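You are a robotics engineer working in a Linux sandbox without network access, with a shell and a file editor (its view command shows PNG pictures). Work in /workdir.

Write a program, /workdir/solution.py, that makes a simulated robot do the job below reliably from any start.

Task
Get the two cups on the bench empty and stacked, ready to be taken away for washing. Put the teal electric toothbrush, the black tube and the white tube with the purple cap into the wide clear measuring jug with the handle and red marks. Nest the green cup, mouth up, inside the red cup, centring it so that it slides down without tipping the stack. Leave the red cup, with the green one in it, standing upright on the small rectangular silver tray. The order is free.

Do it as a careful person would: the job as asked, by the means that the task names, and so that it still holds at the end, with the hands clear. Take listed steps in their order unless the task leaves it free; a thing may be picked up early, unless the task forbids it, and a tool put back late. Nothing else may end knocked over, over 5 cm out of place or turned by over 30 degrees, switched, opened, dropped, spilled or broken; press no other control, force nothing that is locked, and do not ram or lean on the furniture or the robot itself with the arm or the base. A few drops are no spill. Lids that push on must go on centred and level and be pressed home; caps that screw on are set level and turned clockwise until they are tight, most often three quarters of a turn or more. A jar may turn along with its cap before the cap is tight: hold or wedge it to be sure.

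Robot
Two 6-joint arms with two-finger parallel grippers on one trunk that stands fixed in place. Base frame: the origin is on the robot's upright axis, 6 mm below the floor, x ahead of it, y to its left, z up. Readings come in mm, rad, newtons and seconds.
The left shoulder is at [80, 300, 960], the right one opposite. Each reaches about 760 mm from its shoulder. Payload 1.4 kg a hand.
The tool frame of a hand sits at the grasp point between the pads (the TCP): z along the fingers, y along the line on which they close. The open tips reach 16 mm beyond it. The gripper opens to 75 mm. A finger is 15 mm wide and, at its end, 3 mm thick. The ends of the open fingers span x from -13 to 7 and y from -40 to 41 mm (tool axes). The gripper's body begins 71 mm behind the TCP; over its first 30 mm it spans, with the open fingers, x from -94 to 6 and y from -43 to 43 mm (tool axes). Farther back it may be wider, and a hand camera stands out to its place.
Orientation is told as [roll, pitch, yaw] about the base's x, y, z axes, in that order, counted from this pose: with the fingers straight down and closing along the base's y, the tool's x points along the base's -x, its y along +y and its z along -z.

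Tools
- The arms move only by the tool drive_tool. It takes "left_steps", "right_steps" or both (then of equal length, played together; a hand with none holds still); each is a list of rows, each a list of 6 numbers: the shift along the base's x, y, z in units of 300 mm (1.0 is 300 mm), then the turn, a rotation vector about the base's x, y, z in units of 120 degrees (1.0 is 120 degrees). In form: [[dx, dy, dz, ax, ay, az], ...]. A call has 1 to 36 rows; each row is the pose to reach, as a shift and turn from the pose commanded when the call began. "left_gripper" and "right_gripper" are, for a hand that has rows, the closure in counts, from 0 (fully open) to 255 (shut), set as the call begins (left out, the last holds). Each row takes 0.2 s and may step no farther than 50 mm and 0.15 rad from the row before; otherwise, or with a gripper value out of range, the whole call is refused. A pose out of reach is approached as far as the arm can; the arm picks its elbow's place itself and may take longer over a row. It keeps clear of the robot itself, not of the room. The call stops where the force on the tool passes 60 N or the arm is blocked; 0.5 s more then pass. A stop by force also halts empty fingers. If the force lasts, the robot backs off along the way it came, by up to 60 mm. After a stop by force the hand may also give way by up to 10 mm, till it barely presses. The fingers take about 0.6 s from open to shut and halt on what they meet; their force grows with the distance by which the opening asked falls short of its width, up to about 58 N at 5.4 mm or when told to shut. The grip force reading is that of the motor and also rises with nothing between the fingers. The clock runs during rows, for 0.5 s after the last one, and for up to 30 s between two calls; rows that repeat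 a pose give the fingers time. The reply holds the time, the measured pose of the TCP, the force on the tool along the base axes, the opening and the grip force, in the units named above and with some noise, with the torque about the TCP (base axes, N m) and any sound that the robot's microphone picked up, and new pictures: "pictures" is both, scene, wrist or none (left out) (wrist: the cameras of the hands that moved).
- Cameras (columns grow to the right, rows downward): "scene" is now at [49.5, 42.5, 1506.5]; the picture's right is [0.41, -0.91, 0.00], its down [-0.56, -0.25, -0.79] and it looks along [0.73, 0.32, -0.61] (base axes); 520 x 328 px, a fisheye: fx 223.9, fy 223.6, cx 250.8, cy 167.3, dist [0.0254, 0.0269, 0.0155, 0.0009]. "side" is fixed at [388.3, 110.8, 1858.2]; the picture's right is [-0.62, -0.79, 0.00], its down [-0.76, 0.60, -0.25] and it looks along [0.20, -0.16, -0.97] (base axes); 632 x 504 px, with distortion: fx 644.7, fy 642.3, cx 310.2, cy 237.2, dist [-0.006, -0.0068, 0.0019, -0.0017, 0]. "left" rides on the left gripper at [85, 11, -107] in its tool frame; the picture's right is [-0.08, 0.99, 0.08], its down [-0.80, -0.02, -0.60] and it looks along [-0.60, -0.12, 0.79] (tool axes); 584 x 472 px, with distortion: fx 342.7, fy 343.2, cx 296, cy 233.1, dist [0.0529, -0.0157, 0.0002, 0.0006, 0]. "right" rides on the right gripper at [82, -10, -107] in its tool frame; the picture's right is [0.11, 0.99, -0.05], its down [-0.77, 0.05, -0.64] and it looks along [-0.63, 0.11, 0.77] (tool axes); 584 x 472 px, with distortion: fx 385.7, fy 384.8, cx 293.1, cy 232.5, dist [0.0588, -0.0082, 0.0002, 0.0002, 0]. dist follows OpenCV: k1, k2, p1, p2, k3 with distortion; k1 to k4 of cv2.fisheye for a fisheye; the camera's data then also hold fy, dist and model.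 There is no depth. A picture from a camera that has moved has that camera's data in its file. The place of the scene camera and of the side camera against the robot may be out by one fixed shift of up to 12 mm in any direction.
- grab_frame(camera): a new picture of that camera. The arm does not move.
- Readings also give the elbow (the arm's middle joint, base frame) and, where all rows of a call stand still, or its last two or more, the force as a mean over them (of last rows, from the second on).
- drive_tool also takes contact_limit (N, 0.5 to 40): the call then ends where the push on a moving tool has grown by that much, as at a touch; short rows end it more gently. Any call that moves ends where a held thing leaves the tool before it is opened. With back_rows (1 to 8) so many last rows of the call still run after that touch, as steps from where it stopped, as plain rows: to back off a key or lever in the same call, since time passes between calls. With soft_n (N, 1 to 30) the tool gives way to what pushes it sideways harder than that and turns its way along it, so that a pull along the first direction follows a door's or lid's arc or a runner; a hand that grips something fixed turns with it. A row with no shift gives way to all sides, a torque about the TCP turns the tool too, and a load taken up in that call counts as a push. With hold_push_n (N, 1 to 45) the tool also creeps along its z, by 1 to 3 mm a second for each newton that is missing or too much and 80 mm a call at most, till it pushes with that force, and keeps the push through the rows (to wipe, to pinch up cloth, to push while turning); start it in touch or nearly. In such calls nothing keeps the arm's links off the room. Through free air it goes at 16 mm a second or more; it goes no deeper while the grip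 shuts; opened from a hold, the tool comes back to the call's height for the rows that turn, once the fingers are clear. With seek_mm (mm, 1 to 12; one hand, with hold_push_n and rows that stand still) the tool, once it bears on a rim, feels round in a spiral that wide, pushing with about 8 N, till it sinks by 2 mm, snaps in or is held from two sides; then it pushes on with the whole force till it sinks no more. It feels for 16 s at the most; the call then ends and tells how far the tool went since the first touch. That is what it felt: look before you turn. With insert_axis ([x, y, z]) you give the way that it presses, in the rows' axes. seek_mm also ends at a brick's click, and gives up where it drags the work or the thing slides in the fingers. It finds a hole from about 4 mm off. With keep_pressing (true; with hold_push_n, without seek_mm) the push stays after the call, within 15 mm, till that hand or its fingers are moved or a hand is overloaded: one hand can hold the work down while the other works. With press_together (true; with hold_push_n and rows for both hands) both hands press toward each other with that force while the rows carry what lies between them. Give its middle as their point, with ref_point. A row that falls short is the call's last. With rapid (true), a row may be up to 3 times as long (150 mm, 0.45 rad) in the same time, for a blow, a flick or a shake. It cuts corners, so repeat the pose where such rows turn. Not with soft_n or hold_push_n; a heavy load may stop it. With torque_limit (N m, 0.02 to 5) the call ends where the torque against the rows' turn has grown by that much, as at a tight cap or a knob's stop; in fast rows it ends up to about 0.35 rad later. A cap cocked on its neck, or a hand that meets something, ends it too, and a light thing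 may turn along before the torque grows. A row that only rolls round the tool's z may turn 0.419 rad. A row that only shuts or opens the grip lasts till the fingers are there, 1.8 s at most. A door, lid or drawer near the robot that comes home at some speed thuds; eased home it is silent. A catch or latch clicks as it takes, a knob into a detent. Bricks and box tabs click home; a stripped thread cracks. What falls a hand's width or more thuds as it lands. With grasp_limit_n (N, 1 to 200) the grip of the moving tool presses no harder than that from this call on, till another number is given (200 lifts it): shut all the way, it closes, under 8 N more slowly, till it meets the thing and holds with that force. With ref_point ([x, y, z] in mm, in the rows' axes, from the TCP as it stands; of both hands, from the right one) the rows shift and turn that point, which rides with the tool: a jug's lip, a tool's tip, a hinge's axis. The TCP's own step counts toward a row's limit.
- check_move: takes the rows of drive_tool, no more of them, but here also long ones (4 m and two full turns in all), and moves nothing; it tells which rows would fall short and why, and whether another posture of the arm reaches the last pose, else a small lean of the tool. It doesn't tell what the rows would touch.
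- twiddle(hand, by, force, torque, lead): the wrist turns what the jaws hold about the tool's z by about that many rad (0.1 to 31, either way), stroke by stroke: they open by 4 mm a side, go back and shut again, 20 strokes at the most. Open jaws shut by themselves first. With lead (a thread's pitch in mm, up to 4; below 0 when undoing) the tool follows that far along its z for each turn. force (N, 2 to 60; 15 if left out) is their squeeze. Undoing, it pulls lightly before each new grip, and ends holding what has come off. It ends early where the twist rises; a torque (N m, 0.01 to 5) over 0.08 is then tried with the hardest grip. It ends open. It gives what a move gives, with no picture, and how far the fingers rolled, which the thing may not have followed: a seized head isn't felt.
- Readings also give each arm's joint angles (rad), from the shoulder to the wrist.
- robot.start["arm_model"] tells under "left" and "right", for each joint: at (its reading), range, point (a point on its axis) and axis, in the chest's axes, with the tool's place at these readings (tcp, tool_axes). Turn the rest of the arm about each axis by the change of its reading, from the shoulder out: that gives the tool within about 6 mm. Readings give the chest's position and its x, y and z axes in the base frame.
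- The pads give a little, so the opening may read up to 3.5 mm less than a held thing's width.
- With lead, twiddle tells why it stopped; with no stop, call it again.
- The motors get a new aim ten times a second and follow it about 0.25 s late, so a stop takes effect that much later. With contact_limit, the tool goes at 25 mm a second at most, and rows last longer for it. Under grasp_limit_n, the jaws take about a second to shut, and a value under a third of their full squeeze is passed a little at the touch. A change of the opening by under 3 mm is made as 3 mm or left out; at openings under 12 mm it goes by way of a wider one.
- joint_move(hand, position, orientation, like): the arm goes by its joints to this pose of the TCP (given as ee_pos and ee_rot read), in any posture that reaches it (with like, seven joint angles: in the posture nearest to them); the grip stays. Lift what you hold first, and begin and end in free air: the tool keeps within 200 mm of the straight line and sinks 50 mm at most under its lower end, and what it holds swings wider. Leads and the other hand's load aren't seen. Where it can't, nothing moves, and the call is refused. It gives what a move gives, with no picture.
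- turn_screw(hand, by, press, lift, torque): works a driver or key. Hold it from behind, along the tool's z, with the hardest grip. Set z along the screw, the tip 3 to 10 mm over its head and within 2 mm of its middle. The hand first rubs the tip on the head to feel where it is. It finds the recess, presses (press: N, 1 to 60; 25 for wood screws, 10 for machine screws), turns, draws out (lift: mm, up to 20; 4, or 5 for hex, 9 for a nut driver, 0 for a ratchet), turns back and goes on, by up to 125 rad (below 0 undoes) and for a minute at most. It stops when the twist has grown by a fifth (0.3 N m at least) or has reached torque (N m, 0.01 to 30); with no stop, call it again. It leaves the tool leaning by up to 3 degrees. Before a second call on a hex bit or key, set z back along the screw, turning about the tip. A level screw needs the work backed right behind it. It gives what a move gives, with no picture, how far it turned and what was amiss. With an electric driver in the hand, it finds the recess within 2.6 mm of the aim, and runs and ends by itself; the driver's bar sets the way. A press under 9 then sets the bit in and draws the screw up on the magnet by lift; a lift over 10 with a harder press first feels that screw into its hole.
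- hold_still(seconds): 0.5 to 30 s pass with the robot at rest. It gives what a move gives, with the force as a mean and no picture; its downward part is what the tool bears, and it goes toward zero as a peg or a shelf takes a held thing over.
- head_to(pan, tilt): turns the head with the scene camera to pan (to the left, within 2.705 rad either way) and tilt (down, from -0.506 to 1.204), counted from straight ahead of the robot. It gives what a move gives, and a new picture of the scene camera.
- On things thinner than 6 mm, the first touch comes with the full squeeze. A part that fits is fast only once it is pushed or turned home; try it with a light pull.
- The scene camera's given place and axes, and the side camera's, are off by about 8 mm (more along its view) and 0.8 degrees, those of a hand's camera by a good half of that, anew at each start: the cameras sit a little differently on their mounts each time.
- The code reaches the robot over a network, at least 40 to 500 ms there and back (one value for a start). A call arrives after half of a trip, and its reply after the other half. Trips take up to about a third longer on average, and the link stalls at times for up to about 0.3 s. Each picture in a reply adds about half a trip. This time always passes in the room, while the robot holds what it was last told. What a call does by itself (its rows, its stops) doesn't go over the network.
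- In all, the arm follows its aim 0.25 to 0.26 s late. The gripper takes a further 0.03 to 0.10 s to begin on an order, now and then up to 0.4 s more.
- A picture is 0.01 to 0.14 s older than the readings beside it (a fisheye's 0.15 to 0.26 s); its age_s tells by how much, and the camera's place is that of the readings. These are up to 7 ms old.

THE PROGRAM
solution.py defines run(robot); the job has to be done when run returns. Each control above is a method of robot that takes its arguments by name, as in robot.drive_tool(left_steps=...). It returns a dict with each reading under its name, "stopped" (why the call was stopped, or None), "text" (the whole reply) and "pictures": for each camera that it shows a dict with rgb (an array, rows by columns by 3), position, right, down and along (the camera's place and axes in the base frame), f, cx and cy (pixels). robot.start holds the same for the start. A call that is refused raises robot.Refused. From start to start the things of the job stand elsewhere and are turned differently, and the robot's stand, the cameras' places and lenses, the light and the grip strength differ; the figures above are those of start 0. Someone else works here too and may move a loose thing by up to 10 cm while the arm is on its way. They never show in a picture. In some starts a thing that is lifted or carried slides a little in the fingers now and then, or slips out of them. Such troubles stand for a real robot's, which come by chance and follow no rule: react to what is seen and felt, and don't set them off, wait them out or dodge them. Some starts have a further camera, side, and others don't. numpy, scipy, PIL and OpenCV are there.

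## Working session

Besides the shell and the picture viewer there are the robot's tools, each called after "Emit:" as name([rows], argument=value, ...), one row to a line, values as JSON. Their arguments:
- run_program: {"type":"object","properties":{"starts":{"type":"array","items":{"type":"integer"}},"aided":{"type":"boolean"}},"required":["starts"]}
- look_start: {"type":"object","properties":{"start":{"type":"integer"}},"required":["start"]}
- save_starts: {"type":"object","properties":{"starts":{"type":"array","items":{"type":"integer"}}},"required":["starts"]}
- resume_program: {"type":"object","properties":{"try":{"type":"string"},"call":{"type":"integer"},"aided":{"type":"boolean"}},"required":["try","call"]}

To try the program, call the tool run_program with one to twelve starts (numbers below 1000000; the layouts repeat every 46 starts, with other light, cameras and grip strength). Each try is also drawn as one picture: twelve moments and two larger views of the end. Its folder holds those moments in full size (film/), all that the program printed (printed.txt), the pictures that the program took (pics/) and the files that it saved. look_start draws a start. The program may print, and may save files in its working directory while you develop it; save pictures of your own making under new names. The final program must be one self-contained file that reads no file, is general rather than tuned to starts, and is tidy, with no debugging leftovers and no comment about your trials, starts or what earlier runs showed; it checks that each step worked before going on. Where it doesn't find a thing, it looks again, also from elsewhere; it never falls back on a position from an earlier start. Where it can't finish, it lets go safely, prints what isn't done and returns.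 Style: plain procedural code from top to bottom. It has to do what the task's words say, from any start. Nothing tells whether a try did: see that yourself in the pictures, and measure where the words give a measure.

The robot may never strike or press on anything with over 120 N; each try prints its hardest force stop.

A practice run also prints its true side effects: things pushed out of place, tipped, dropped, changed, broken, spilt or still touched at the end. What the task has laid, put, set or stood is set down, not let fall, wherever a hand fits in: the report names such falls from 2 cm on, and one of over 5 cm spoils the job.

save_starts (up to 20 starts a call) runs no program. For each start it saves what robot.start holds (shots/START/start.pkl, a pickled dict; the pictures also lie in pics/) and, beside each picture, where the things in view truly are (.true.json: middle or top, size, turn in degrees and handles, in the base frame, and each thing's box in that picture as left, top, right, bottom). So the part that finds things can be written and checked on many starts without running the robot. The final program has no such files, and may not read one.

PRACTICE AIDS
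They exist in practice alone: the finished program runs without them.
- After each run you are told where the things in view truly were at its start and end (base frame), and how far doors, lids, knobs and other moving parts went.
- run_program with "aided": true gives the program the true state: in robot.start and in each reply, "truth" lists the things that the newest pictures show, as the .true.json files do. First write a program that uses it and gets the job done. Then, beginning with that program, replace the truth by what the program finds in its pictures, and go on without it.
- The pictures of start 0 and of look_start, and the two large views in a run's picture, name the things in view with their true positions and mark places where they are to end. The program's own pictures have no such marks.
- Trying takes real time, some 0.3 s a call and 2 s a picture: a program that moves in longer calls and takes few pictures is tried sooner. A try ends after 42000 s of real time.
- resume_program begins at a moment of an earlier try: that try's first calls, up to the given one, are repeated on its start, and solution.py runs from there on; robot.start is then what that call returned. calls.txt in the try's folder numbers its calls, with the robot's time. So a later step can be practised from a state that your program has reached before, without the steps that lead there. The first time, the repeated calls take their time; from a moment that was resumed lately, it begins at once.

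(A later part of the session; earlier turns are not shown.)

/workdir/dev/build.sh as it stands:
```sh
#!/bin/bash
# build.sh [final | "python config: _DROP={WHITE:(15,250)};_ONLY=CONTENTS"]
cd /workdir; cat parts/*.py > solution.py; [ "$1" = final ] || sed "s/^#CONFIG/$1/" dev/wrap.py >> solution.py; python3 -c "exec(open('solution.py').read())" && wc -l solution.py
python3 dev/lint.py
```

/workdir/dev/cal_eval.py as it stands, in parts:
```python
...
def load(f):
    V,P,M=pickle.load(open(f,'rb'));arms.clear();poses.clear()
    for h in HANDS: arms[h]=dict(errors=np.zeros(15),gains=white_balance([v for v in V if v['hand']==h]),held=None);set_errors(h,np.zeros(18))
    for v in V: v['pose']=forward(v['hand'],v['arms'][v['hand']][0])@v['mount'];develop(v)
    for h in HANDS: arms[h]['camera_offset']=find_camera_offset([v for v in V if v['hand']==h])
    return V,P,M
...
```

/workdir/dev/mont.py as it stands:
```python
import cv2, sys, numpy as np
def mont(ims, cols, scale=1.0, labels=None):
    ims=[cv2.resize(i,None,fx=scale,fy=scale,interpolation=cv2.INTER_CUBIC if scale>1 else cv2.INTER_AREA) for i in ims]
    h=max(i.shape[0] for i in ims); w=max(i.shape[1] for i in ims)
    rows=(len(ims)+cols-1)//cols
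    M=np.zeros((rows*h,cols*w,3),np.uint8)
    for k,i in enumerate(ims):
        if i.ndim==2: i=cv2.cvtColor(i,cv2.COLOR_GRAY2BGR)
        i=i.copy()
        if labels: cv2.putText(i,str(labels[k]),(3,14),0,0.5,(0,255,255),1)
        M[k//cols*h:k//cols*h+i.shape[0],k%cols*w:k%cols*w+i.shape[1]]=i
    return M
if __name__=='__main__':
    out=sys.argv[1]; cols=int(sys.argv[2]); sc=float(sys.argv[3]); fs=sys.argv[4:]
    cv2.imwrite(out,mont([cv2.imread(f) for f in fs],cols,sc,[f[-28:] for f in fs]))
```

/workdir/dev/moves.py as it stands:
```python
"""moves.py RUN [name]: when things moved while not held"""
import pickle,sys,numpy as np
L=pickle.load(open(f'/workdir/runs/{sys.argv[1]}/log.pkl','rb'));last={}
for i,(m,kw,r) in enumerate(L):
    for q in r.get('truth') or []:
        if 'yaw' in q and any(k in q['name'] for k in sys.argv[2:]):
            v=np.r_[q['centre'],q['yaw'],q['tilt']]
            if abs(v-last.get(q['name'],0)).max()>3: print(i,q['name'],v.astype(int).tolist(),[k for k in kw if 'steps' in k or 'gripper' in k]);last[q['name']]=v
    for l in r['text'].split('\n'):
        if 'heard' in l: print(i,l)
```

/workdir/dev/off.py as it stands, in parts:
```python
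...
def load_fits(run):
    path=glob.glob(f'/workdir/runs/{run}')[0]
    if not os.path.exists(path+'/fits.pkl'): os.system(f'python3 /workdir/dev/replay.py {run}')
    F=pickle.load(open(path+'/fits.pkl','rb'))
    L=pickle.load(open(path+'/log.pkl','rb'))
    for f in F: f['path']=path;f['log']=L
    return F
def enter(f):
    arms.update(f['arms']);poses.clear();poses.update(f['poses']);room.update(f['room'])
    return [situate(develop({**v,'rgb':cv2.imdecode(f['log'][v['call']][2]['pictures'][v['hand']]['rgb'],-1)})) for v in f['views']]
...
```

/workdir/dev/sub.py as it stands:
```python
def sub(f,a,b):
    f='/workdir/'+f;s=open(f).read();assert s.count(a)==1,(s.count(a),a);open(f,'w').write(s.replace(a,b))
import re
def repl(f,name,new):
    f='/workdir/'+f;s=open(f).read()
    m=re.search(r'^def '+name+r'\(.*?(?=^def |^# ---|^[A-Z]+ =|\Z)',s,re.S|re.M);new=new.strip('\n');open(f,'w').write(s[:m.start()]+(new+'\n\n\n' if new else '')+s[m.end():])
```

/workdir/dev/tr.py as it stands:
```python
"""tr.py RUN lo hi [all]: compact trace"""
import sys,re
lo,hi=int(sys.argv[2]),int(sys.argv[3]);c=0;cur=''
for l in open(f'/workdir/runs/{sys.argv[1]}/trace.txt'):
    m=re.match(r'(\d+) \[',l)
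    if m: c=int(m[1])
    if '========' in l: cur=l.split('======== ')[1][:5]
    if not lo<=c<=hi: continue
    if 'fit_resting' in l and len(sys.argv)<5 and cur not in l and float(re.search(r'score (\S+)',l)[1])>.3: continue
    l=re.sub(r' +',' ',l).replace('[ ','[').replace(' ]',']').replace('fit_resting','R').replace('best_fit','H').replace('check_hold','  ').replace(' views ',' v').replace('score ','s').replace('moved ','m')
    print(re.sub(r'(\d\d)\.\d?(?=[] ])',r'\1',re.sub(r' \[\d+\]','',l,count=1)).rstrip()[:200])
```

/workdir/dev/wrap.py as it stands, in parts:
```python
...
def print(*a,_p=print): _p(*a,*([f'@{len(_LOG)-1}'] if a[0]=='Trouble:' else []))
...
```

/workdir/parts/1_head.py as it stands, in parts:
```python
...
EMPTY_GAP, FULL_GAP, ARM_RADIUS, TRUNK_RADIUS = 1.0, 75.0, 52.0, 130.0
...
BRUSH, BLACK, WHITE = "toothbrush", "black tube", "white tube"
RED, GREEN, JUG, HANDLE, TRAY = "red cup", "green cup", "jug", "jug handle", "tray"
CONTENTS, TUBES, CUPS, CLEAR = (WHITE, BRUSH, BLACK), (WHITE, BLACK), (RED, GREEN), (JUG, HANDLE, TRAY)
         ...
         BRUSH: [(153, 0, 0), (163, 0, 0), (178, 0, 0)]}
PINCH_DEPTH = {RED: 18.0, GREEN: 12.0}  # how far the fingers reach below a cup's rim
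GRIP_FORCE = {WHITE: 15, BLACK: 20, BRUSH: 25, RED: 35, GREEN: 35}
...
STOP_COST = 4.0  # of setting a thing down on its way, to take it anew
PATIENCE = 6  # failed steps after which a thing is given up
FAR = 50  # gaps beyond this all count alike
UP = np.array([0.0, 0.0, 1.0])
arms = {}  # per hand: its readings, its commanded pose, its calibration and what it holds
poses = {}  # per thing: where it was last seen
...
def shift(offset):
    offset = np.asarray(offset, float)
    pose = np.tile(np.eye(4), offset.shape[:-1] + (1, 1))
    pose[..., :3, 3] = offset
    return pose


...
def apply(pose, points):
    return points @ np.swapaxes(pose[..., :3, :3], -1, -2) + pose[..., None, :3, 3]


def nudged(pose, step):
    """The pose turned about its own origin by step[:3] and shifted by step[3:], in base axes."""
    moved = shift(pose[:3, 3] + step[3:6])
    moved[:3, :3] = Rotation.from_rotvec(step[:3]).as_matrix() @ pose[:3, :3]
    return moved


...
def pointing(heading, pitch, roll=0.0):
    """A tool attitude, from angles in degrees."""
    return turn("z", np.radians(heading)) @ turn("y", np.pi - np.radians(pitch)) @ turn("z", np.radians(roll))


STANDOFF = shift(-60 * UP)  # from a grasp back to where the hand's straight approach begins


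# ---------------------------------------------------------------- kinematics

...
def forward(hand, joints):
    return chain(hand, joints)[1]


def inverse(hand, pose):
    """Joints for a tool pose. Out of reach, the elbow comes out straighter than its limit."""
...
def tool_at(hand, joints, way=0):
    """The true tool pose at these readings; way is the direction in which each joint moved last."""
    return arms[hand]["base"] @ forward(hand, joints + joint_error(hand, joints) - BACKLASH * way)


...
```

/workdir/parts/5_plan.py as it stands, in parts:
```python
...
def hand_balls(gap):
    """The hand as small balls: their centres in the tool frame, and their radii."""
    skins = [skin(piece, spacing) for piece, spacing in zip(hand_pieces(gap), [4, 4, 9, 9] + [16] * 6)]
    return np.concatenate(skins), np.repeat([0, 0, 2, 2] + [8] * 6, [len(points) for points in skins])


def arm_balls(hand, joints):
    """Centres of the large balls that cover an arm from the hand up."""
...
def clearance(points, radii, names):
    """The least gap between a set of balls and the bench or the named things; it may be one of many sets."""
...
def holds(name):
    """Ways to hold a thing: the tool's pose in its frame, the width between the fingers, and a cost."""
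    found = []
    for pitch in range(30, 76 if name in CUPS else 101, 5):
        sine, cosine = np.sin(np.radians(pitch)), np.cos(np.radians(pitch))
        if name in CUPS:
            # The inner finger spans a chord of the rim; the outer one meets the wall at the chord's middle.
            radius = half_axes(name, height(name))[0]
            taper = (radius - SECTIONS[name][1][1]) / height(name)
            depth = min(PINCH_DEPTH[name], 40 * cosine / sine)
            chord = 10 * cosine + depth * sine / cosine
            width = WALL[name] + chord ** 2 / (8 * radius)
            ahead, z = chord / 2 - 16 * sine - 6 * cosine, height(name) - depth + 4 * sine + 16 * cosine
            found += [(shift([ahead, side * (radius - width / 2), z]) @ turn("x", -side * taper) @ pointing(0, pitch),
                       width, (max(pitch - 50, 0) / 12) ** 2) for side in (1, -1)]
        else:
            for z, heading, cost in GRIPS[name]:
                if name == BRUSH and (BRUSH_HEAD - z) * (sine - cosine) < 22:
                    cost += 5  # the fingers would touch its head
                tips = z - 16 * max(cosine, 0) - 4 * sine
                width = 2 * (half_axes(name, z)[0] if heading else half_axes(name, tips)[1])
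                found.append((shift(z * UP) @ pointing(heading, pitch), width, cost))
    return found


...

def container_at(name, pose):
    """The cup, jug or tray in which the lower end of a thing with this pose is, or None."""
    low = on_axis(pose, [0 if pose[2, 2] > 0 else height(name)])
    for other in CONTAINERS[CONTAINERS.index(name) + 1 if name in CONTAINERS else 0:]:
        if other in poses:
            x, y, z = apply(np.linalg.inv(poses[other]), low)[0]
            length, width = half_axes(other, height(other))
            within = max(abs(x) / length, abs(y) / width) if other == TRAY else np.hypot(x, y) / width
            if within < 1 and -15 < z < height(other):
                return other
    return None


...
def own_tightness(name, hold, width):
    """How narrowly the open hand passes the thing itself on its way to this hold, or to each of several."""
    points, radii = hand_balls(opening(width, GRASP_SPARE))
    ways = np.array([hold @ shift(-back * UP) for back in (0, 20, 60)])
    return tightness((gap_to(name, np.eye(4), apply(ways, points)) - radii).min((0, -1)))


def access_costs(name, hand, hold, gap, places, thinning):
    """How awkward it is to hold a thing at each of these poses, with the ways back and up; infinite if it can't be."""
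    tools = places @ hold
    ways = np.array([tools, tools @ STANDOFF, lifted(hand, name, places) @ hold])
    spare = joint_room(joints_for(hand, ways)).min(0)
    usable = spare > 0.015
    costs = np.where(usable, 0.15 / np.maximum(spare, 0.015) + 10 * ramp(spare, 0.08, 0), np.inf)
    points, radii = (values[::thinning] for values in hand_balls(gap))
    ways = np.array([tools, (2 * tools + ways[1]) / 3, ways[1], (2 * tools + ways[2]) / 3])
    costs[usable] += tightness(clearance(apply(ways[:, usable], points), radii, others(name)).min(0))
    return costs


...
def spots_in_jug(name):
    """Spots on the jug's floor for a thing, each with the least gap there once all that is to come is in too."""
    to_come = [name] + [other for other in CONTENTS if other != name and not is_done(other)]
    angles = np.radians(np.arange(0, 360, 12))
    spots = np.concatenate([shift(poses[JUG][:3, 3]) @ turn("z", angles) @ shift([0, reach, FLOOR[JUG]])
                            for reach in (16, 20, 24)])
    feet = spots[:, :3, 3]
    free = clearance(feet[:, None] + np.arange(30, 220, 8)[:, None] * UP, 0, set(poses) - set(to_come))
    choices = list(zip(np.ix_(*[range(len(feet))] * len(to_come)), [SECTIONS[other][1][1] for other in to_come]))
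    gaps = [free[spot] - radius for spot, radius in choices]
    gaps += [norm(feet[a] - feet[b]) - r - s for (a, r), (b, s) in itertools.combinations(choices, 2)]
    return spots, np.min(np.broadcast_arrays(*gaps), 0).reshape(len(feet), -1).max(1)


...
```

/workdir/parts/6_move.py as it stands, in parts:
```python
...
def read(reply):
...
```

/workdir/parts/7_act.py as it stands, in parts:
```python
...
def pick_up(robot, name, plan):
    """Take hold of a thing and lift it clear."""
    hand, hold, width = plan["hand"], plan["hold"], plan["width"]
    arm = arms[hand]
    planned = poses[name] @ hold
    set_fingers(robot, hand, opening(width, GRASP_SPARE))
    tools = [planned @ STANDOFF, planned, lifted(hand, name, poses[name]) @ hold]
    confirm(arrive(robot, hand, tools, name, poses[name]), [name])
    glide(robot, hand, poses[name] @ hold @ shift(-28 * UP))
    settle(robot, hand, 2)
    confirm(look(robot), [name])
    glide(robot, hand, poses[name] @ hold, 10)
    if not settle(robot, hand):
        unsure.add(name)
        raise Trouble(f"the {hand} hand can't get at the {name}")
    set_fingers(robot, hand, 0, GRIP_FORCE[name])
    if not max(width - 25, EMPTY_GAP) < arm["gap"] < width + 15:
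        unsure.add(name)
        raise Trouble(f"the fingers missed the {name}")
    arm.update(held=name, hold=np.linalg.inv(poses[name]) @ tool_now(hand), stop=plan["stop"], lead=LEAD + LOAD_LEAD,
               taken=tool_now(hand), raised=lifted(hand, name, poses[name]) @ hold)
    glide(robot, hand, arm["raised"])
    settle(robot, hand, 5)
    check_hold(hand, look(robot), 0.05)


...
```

View /tmp/a.png

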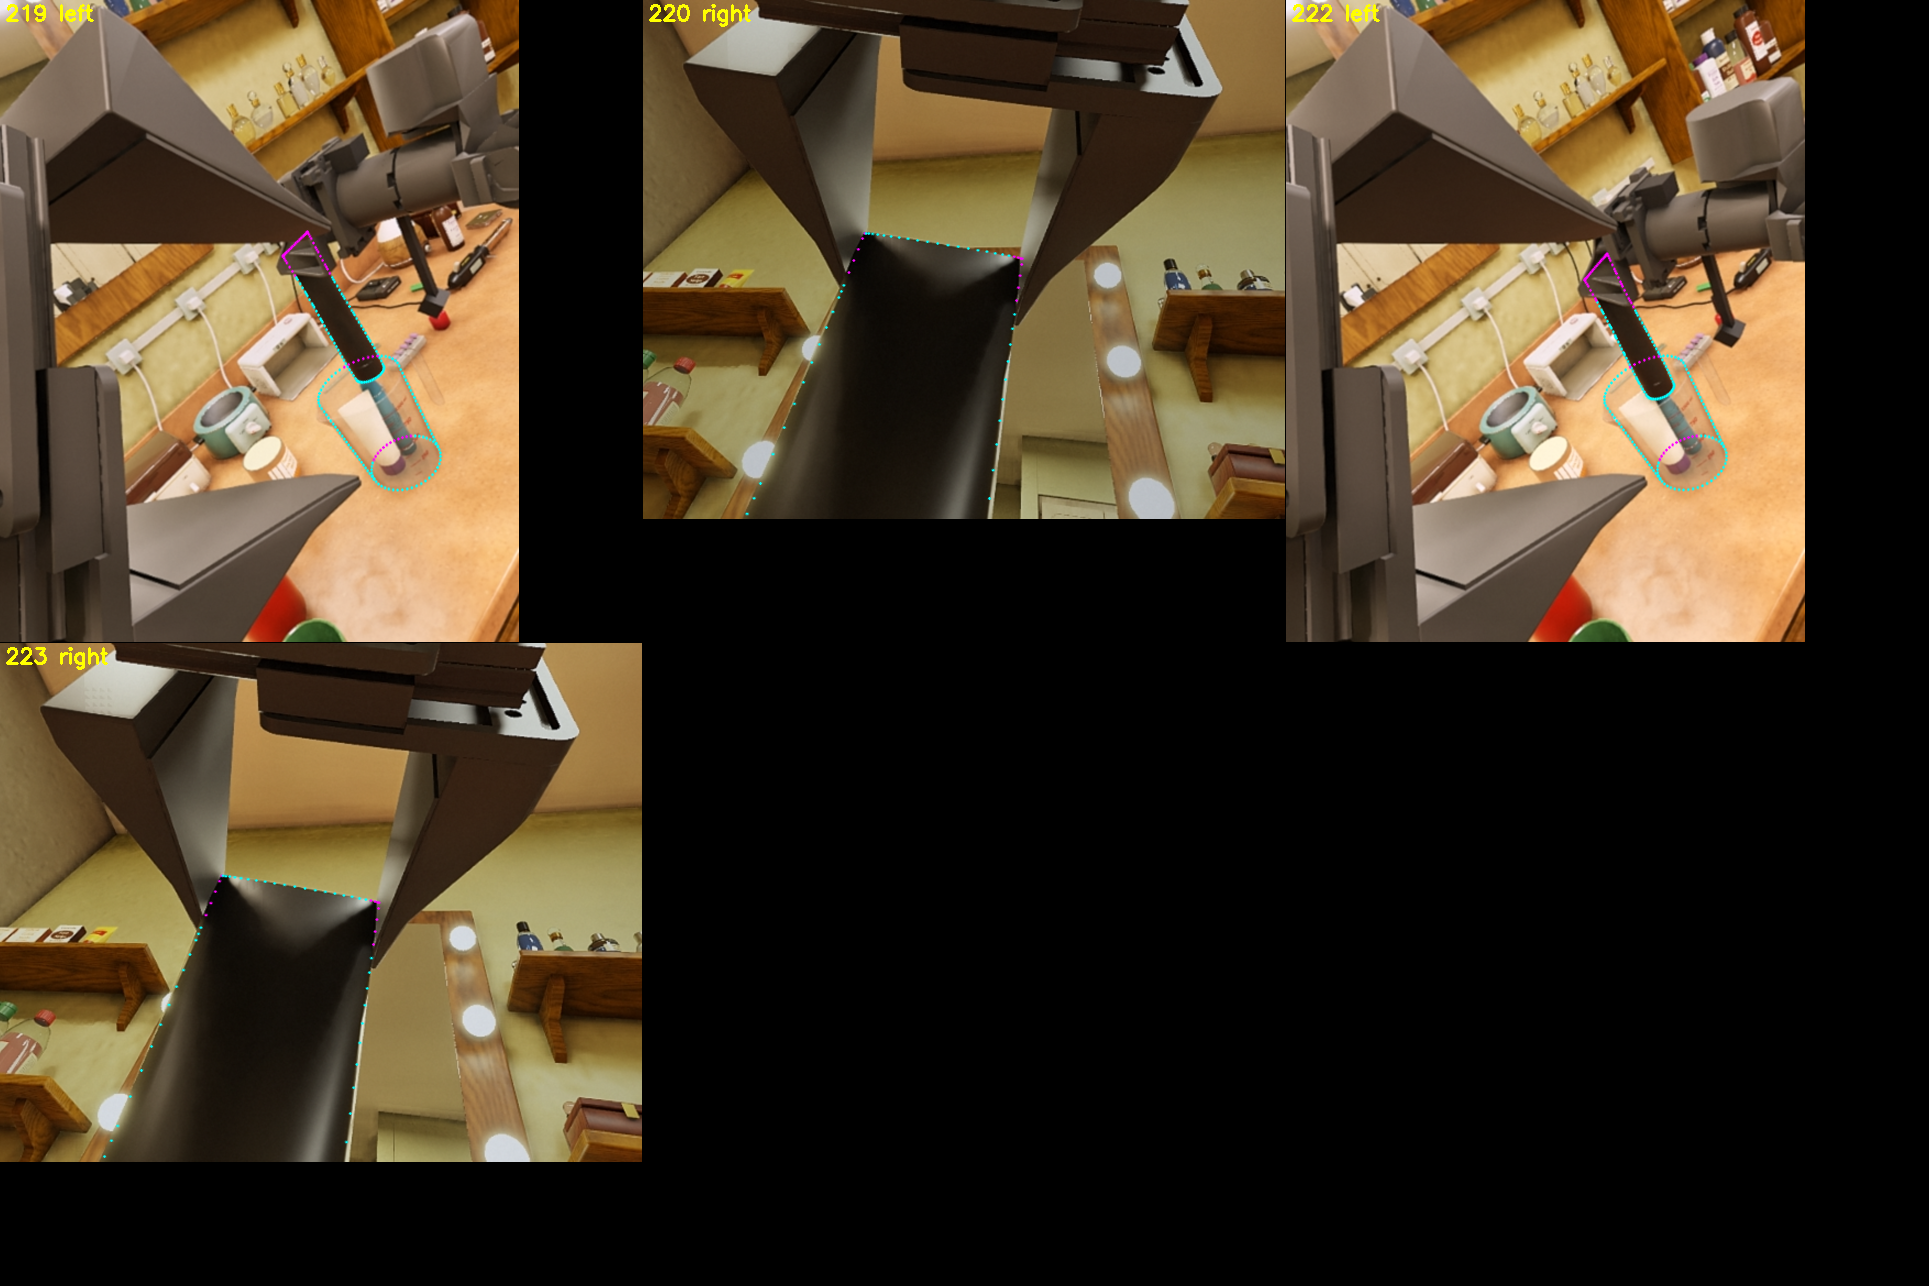

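```bash
cd /workdir && python3 dev/tr.py 029_start25 325 385;  python3 dev/moves.py 029_start25 rinse red 2>&1 | tail -28; python3 dev/tr.py 029_start10 252 345 | cut -c1-150;  python3 dev/moves.py 029_start10 red
```

```text
326 set_fingers left 0 -> 5.1 F 31.5
327 glide left miss [-2.5 1.3 -7.4] [0.8 1.3 -0.5] lead [0. -0.5 -0.3 -1.1 0. 0.] F [0.6, -0.5, -4.3]
328 settle left miss [-1.8 0.9 -2.7] [0.7 0.7 0.] lead [-0. -0.7 -0.3 -1.3 -0.2 -0.2] F [0.4, -0.7, -3.9]
330 H green [540 30 878] tilt 7.8 err [-0.6 0. 2.8] ttilt 7 s0.46 m14 v2
330    True gap 4.4 hold [0.1 33 88] h-16 p47
339 H green [664 169 974] tilt 1.0 err [-0.1 2.3 2.4] ttilt 1 s0.52 m1.1 v3
339    True gap 4.4 hold [-0.7 34 88] h-18 p47
340 travel left miss [-2.2 1.5 -5.8] [0.6 1.1 0.2] lead [-0. -0.7 -0.3 -1.3 -0.2 -0.2] F [8.4, -2.0, 1.0]
347 settle left miss [-4.2 0.8 -7.5] [0.3 1.3 0.1] lead [-0. -0.7 -0.3 -1.3 -0.2 -0.2] F [-11.0, 2.0, -6.6]
349 H green [662 167 960] tilt 1.0 err [1.6 2.3 1.5] ttilt 1 s0.44 m2.3 v2
349    False gap 4.1 hold [-0.7 34 88] h-18 p47
Trouble: the green cup doesn't go in @350
357 H green [663 167 974] tilt 1.2 err [-0.8 2. 2.5] ttilt 0 s0.51 m1.3 v3
357    True gap 4.1 hold [-1.2 33 87] h-17 p47
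366 H green [665 167 969] tilt 1.8 err [0.3 1.6 3.] ttilt 1 s0.39 m2.0 v2
366    False gap 4.1 hold [-1.2 33 87] h-17 p47
370 H green [665 168 938] tilt 2.3 err [-0.3 2.3 3.2] ttilt 1 s0.39 m0.7 v2
370    False gap 4.1 hold [-1.2 33 87] h-17 p47
373 H green [665 165 892] tilt 2.4 err [-1.6 0.2 3.3] ttilt 1 s0.49 m4.8 v2
373    False gap 4.1 hold [-1.2 33 87] h-17 p47
375 set_fingers left 13 -> 13 F 0.1
377 green_rise 19.0
384 set_fingers left 0 -> 2.3 F 32.7
385 glide left miss [-6.6 1.9 -9.8] [0.5 2.1 -0.1] lead [0. -0.1 -0.1 -0.7 0.1 -0.1] F [-4.8, 0.4, -3.6]
328 rinse mug [539, 32, 879, 106, 7] ['left_steps']
334 rinse mug [636, 101, 976, 115, 3] ['left_steps']
335 rinse mug [663, 169, 975, 120, 1] ['left_steps']
340 rinse mug [661, 168, 970, 120, 1] ['left_steps']
341 rinse mug [662, 168, 963, 120, 1] ['left_steps']
346 rinse mug [666, 166, 978, 119, 1] ['left_steps']
347 rinse mug [659, 167, 962, 119, 1] ['left_steps']
350 rinse mug [663, 167, 975, 119, 0] ['left_steps']
358 rinse mug [662, 168, 971, 121, 1] ['left_steps']
359 rinse mug [661, 168, 964, 121, 1] ['left_steps']
360 rinse mug [667, 167, 976, 121, 1] ['left_steps']
361 rinse mug [664, 167, 966, 121, 1] ['left_steps']
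363 rinse mug [664, 168, 971, 121, 1] ['left_steps']
367 rinse mug [664, 168, 939, 121, 1] ['left_steps']
371 rinse mug [665, 167, 893, 121, 1] ['left_steps']
374 rinse mug [666, 167, 888, 121, 1] ['left_steps']
384 rinse mug [664, 166, 886, 116, 2] ['left_steps', 'left_gripper']
384 red cup [664, 166, 869, 131, 0] ['left_steps', 'left_gripper']
385 rinse mug [656, 167, 892, 116, 2] ['left_steps']
385 red cup [657, 168, 869, 130, 1] ['left_steps']
386 rinse mug [661, 166, 900, 116, 2] ['left_steps']
388 red cup [661, 167, 868, 130, 0] ['left_steps']
391 rinse mug [659, 168, 890, 131, 2] ['left_steps']
392 rinse mug [665, 166, 896, 131, 2] ['left_steps']
393 rinse mug [663, 167, 900, 131, 2] ['left_steps']
394 rinse mug [667, 165, 883, 131, 2] ['left_steps']
394 red cup [666, 166, 868, 130, 0] ['left_steps']
395 rinse mug [666, 164, 868, 132, 0] ['left_steps', 'left_gripper']
252 set_fingers left 31 -> 30 F 0.0
255 R red c [676 -39 872] tilt 0.0 err [1.1 2.5 0.2] ttilt 0 s0.63 m3.5 v1
261 R red c [674 -41 873] tilt 0.0 err [-1.4 0.8 0.9] ttilt 0 s0.63 m3.3 v3
264 R red c [693 -48 874] tilt 0.0 err [-5.2 3.9 1.6] ttilt 0 s0.60 m20 v2
Trouble: not seen where expected: red cup @264
265 set_fingers left 40 -> 39 F 0.1
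280 R red c [700 -52 874] tilt 0.0 err [-1.3 0.5 1.6] ttilt 0 s0.67 m6.3 v6
280 plan_move ======== red cup right cost 16 width 7 [706 -86 915] h9 p60 stop [545 -120]
281 set_fingers right 29 -> 28 F 0.1
284 R red c [700 -53 874] tilt 0.0 err [-0.6 -0.9 1.6] ttilt 0 s0.61 m1.6 v1
290 R red c [699 -52 874] tilt 0.0 err [-1.9 0.2 2.] ttilt 0 s0.60 m0.8 v3
294 R red c [698 -52 875] tilt 0.0 err [-3. -0. 2.6] ttilt 0 s0.51 m1.2 v2
299 set_fingers right 0 -> 7.2 F 40.1
300 settle right miss [1.1 0.9 1.9] [0. -0.3 0.1] lead [0. -0.5 -0.3 -1.1 0. 0.] F [-1.3, -0.8, -2.4]
302 H red c [700 -50 899] tilt 0.8 err [-2.8 -0.4 3.5] ttilt 1 s0.48 m3.9 v2
302    False gap 7.2 hold [6.7 -32 92] h9 p60
310 H red c [550 -114 902] tilt 3.8 err [-2.3 -0.1 2.7] ttilt 3 s0.51 m8.8 v3
310    True gap 6.5 hold [6.5 -35 92] h13 p57
316 H red c [545 -121 892] tilt 1.3 err [-4.8 -0.3 3.5] ttilt 1 s0.47 m0.7 v2
316    False gap 6.5 hold [6.5 -35 92] h13 p57
320 H red c [548 -121 888] tilt 5.1 err [-5.5 0. 4.7] ttilt 3 s0.45 m7.5 v2
320    False gap 5.4 hold [6.5 -35 92] h13 p57
323 H red c [548 -122 878] tilt 4.1 err [-5.5 -0.6 3.5] ttilt 3 s0.46 m6.6 v2
323    False gap 5.4 hold [6.5 -35 92] h13 p57
324 glide right miss [4. 1.3 9.4] [0.5 -1.4 -0.2] lead [0. -0.4 -0.3 -1. 0.2 0.1] F [-0.8, 0.3, 4.4]
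325 set_fingers right 14 -> 14 F 0.1
329 R red c [556 -124 875] tilt 0.0 err [-2.8 -1.2 2.6] ttilt 0 s0.51 m8.3 v2
329 plan_move ======== red cup left cost 5.0 width 6 [525 -142 917] h-55 p50 stop None
330 set_fingers left 28 -> 28 F 0.0
333 R red c [557 -122 875] tilt 0.0 err [-1.6 0. 2.7] ttilt 0 s0.69 m1.7 v1
340 R red c [565 -135 865] tilt 0.0 err [29 47 -7.4] ttilt 0 s0.19 m17 v3
Trouble: not seen where expected: red cup @340
341 set_fingers left 37 -> 37 F 0.0
0 red cup [674, -41, 876, 106, 0] []
54 red nail tips [781, -395, 842, -93, 0] ['right_steps']
176 heard: thud
262 red cup [697, -51, 876, 107, 0] ['left_steps']
299 red cup [702, -50, 876, 108, 1] ['right_steps', 'right_gripper']
300 red cup [702, -49, 900, 108, 1] ['right_steps']
305 red cup [552, -113, 904, 136, 3] ['right_steps']
311 red cup [549, -120, 904, 84, 1] ['right_steps']
312 red cup [549, -120, 897, 84, 1] ['right_steps']
313 red cup [547, -121, 891, 84, 1] ['right_steps']
317 red cup [554, -120, 891, 86, 4] ['right_steps']
318 red cup [553, -121, 887, 86, 3] ['right_steps']
321 red cup [552, -121, 878, 86, 3] ['right_steps']
324 red cup [558, -119, 879, 86, 5] ['right_steps']
325 red cup [560, -118, 876, 82, 0] ['right_steps', 'right_gripper']
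326 red cup [558, -122, 876, 77, 0] ['right_steps']
335 red cup [534, -182, 876, 76, 0] ['left_steps']
370 red cup [537, -181, 895, 76, 0] ['left_steps']
380 red cup [537, -182, 899, 76, 1] ['left_steps']
381 red cup [536, -183, 879, 75, 1] ['left_steps']
```

```bash
cd /workdir && cat > /tmp/t.py <<'E'
exec(open('/workdir/dev/off.py').read())
F=load_fits('029_start10');L=F[0]['log']
def J(i,h):
    r=L[i][2];p=shift(r[h+'_ee_pos']);p[:3,:3]=Rotation.from_euler('xyz',r[h+'_ee_rot']).as_matrix()*[-1,1,-1];return inverse(h,p)
for c,before in((262,261),(335,333)):
    f=[f for f in F if f['call']==before][-1];enter(f);h='left'
    k=c-1
    while 'left_ee_pos' not in L[k][2]: k-=1
    T0=forward(h,J(k,h));rows=np.array(L[c][1]['left_steps'])
    Q=inverse(h,np.array([nudged(T0,np.r_[np.radians(r[3:]*120),r[:3]*300]) for r in rows]))
    pts,rad=hand_balls(arms[h]['gap'])
    print(c,len(rows),clearance(apply(tool_at(h,Q),pts),rad,[RED]),clearance(arm_balls(h,Q)[:,5:],ARM_RADIUS,[RED]).min(),tool_at(h,Q)[[0,-1],:3,3],L[c][2]['text'][-200:])
L=pickle.load(open('runs/029_start25/log.pkl','rb'))
np.set_printoptions(precision=2)
for i in list(range(340,348))+list(range(358,365)):
    print(i,np.array(L[i][1]['left_steps'][-1])*[300,300,300,120,120,120],np.degrees(J(i,'left')),L[i][2]['left_ee_pos'],L[i][2]['left_ft_force'])
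E
python3 /tmp/t.py
```

```text
262 14 [6.7 9.5 7.5 5.7 4.3 4.  4.5 4.6 4.5 3.9 3.3 3.2 3.2 3.2] 50.0 [[618.8 -21.2 937.4]
 [632.2 -46.  928.1]] 3.8]
left joints allow a turn about the tool's z of: [1.745, -2.269]
chest position: [-0.1, -0.1, 960.0]
chest axes: [[1.0, 0.0, 0.0], [0.0, 1.0, 0.0], [0.0, 0.0, 1.0]]
head pan, tilt: [-0.093, 0.663]
335 8 [29.5 26.  23.4 21.6 20.5 20.1 20.1 20.1] 50.0 [[ 492.4 -103.6  963.4]
 [ 499.3 -105.   955. ]] 9.0]
left joints allow a turn about the tool's z of: [1.745, -2.269]
chest position: [-0.1, -0.1, 960.0]
chest axes: [[1.0, 0.0, 0.0], [0.0, 1.0, 0.0], [0.0, 0.0, 1.0]]
head pan, tilt: [-0.093, 0.663]
340 [-2.22 -1.09 10.56 -0.25 -1.5  -1.34] [-11.25  49.31  35.22  49.25 -10.23 -14.52] [654.1, 200.9, 1018.6] [8.4, -2.0, 1.0]
341 [ 0.24 -0.1  -8.09  0.    0.01  0.  ] [-11.28  48.23  38.91  46.64 -10.25 -14.54] [654.3, 200.6, 1011.4] [9.2, -2.2, 0.9]
342 [-0.17 -1.5   2.05 -0.36 -0.31 -0.16] [-11.32  47.97  39.07  46.55 -10.05 -14.65] [653.9, 199.5, 1013.1] [5.8, -2.0, -0.8]
343 [ 0.57  0.96  1.21 -0.18 -0.27  0.06] [-11.23  47.7   39.58  45.87  -9.79 -14.63] [654.9, 199.6, 1014.1] [6.7, -1.9, -0.7]
344 [ 1.89 -0.9  -1.37  0.05 -0.17  0.07] [-11.26  47.44  40.26  45.02  -9.78 -14.61] [656.0, 199.0, 1014.3] [7.2, -1.7, 0.5]
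345 [  0.17  -0.13 -10.99   0.34   1.52   0.06] [-11.23  47.73  39.62  45.84  -9.66 -14.49] [654.9, 199.3, 1013.5] [4.2, -1.4, 0.6]
346 [ 0.62 -0.26 22.68 -0.7  -2.88  0.22] [-11.18  46.89  39.38  45.13  -9.69 -14.69] [657.0, 199.3, 1025.7] [14.6, -3.6, 2.5]
347 [ -2.29   0.42 -30.48   0.89   3.85  -0.04] [-11.25  47.18  41.31  45.42  -9.91 -14.69] [652.2, 200.2, 1008.8] [-11.0, 2.0, -6.6]
358 [-3.28 -1.68 10.84 -0.98 -1.17  1.48] [-11.45  48.42  37.08  47.95 -10.53 -16.02] [653.8, 198.6, 1018.6] [6.9, -1.0, -0.3]
359 [ 0.23 -0.12 -8.09  0.    0.01 -0.  ] [-11.47  47.27  40.63  45.77 -10.64 -16.01] [652.6, 198.9, 1011.9] [5.2, -1.0, -0.8]
360 [ 3.84  2.39  3.65 -0.42 -0.87  0.34] [-11.33  47.23  39.29  45.4  -10.7  -16.51] [656.9, 199.4, 1022.4] [-1.3, 0.5, -2.3]
361 [-1.25 -1.5  -7.59  0.43  0.95 -0.71] [-11.38  47.11  41.    44.77 -10.67 -16.3 ] [655.2, 199.3, 1013.5] [-4.3, 1.6, -3.6]
362 [-0.44 -0.49 -8.42  0.15  1.22  0.04] [-11.45  47.32  40.67  45.21 -10.66 -16.26] [654.5, 198.6, 1012.5] [-4.9, 1.7, -4.0]
363 [-0.98  0.15 17.89 -0.45 -1.89  0.05] [-11.41  47.27  39.72  45.71 -10.68 -16.31] [654.9, 199.0, 1018.2] [4.4, -1.8, -1.6]
364 [ 1.35 -0.46 -5.7   0.01  0.3  -0.01] [-11.44  47.29  39.78  45.63 -10.7  -16.33] [655.0, 198.7, 1017.8] [1.8, -0.6, -1.5]
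```

```bash
cd /workdir && grep -H "settle" runs/029_*/trace.txt | sed 's/runs.029_//; s/.trace.txt//; s/lead.*//; s/  */ /g' | cut -c1-100
```

```text
start10:221 [62] settle right miss [-1.2 -0.1 25.3] [-0.4 -4.4 -0.2] 
start10:300 [71] settle right miss [1.1 0.9 1.9] [ 0. -0.3 0.1] 
start10:370 [80] settle left miss [ 1.1 -0. -4.1] [-0.4 0.3 -0.2] 
start11:169 [63] settle right miss [-0.2 -0.6 -2.7] [-0.3 0.6 0.1] 
start11:188 [68] settle right miss [ 0.2 0.2 -3.7] [-0. 0.4 -0.1] 
start11:215 [71] settle left miss [-0.8 0.1 1.9] [-0. 0. 0.3] 
start11:224 [71] settle left miss [-0.8 0.7 -2.7] [ 0.3 0.1 -0.1] 
start11:226 [71] settle left miss [ 1.5 -0.4 3.2] [ 0.1 -0.9 0.1] 
start11:275 [80] settle left miss [-1.1 -0.1 -2. ] [ 0. 0.3 -0.1] 
start12:89 [71] settle right miss [0.7 2.1 0.8] [ 0.3 -0.2 0.3] 
start12:249 [89] settle left miss [-0.2 0.7 -2.4] [0.1 0.2 0.1] 
start12:258 [89] settle left miss [-1.3 0.6 -3.4] [0.2 0.4 0.1] 
start12:333 [98] settle left miss [ 2.2 -1.4 3.4] [-0.2 -0.6 -0.1] 
start12:346 [98] settle left miss [1.2 0.2 1.9] [-0.1 -0.6 -0.1] 
start12:360 [99] settle left miss [-1.7 -0.2 -1.2] [ 0.3 0.4 -0. ] 
start21:118 [54] settle right miss [-0.1 0.3 -2.2] [ 0. 0.2 -0.3] 
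start21:165 [58] settle right miss [0.8 0.8 2.1] [ 0.1 -0.6 -0.1] 
start21:215 [62] settle left miss [ 1.6 -1. 2.2] [-0.2 -0.6 -0.2] 
start21:241 [64] settle left miss [-0.3 -0.4 -2. ] [ 0. 0.1 -0. ] 
start23:255 [81] settle left miss [ 0.7 2. -0.8] [ 0.1 -0.1 0.2] 
start23:304 [87] settle left miss [-0.7 1.2 -2.8] [0.2 0.4 0.1] 
start24:68 [51] settle right miss [ 1.9 -0.3 2.1] [ 0.1 -0.6 -0.1] 
start24:163 [61] settle right miss [-0.2 -0.4 -3.8] [-0.3 0.6 0. ] 
start24:210 [69] settle right miss [ 2.1 -0.5 -0.5] [ 0.2 -0.4 -0.2] 
start24:259 [74] settle left miss [-1.5 0.6 -3.6] [0.3 0.4 0. ] 
start25:70 [52] settle right miss [ 1.4 1.6 -0.5] [ 0.4 -0.3 0.1] 
start25:118 [58] settle right miss [ 0.1 -0.5 -4.1] [-0.4 0.2 0.1] 
start25:273 [75] settle left miss [-0.6 -1.3 1.6] [-0.1 0. 0. ] 
start25:279 [75] settle left miss [ 1.5 -1. 2.2] [-0.5 -0.3 0.1] 
start25:328 [81] settle left miss [-1.8 0.9 -2.7] [0.7 0.7 0. ] 
start25:347 [83] settle left miss [-4.2 0.8 -7.5] [0.3 1.3 0.1] 
start26:117 [50] settle right miss [-1.3 0.9 -3.1] [-0.2 0.3 0.2] 
start26:165 [54] settle right miss [ 0.4 -0.7 -4. ] [-0.4 0.5 0.1] 
start26:186 [58] settle right miss [-0.8 0.5 1.8] [-0.1 -0.1 0.3] 
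```

```bash
cd /workdir && cat > /tmp/e.py <<'E'
exec(open('/workdir/dev/sub.py').read())
sub('parts/1_head.py','''STANDOFF = shift(-60 * UP)  # from a grasp back to where the hand's straight approach begins


''','')
sub('parts/1_head.py','PATIENCE = 6 ','PATIENCE = 10 ')
sub('parts/5_plan.py','''def container_at(''','''def standoff(name, tool, share=1.0):
    """The tool's pose back along its straight approach to a thing; it comes down well over a cup's near rim."""
    return shift(20 * share * (name in CUPS) * UP) @ tool @ shift(-60 * share * UP)


def container_at(''')
sub('parts/5_plan.py','[hold @ shift(-back * UP) for back in (0, 20, 60)]','[standoff(name, hold, share) for share in (0, 0.3, 0.6, 1)]')
sub('parts/5_plan.py','tools @ STANDOFF,','standoff(name, tools),')
sub('parts/7_act.py','planned @ STANDOFF,','standoff(name, planned),')
sub('parts/7_act.py','poses[name] @ hold @ shift(-28 * UP))','standoff(name, poses[name] @ hold, 0.55))')
sub('parts/5_plan.py','found.append((shift(z * UP) @ pointing(heading, pitch), width, cost))','found.append((shift(z * UP) @ pointing(heading, pitch) @ shift(BITE[name] * UP), width, cost))')
sub('parts/1_head.py','PINCH_DEPTH =','BITE = {WHITE: 0.0, BLACK: 4.0, BRUSH: 0.0}  # how far the TCP goes past the thing\'s axis\nPINCH_DEPTH =')
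sub('parts/5_plan.py','''    free = clearance(feet[:, None] + np.arange(30, 220, 8)[:, None] * UP, 0, set(poses) - set(to_come))
''','''    levels = np.arange(30, 220, 8)
    margins = 3 * (levels > 115)  # the edges up there stop a thing, while the slopes below only guide it
    free = clearance(feet[:, None] + levels[:, None] * UP, margins, set(poses) - set(to_come))
''')
E
python3 /tmp/e.py; dev/build.sh; cat dev/plan_test.py
```

```text
1706 solution.py
undefined [] unused ['build_edges'] long []
exec(open('/workdir/dev/off.py').read())
from tab import truth
def desc(hand,T):
    z=T[:3,2];return f"h{np.degrees(np.arctan2(z[1],z[0])):.0f}p{np.degrees(np.arccos(-z[2])):.0f}"
def setup(s):
    poses.clear();poses.update(true_poses(truth(s)));room['bench']=poses[RED][2,3];room['feet']=np.concatenate([apply(poses[n],ring(n,0,8))[:,:2] for n in others(HANDLE)]);room['front']=room['feet'][:,0].min()
    for h in HANDS: arms[h]=dict(joints=posture(h,HOME),way=np.zeros(6),errors=np.zeros(15),gap=75,held=None);set_errors(h,np.zeros(18))
def play(verbose=True):
    o=[];ok=True
    for step in range(10):
        todo=[n for n in CONTENTS+CUPS if not is_done(n)][:1]
        if not todo: break
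        n,p=min([(n,plan_move(n)) for n in todo],key=lambda a:a[1]['cost']+4*(a[0]==BRUSH))
        if not np.isfinite(p['cost']): o.append(n+' FAIL');ok=False;break
        t=best_place(n,p['hand'],p['hold'],p['width'],*(p['stop'] or goals(n)))[1].copy()
        g=poses[n]@p['hold'];pts,r=hand_balls(opening(p['width'],GRASP_SPARE));c1=clearance(apply(g,pts),r,others(n))
        pts,r=hand_balls(opening(p['width'],RELEASE_SPARE));c2=clearance(apply(t@p['hold'],pts),r,others(n))
        z=room['bench'] if p['stop'] else room['bench']+{RED:3,GREEN:8}.get(n,5)
        o.append(f"{n[:3]}:{p['hand'][0].upper()}{'*' if p['stop'] else ''} {p['cost']:.0f} w{p['width']:.0f} {desc(0,g)} {c1:.0f}/{c2:.0f}"+(f" f{t[2,3]-z:.0f}" if t[2,3]-z>.5 else ''));t[2,3]=z;poses[n]=t
        if p['stop']: o[-1]+=f" at {t[:2,3]} "+str(min((round(norm(np.subtract(x['centre'][:2],t[:2,3]))-max(x['size'][:2])/2),k) for k,x in truth(s).items() if k not in TN.values() and 'toothbrush' not in k and 'centre' in x and 'size' in x))
    return o
if __name__=='__main__':
  for s in eval(sys.argv[1]):
    t0=time.time();setup(s);print(s,' | '.join(play()),f'{time.time()-t0:.0f}s',flush=True)
```

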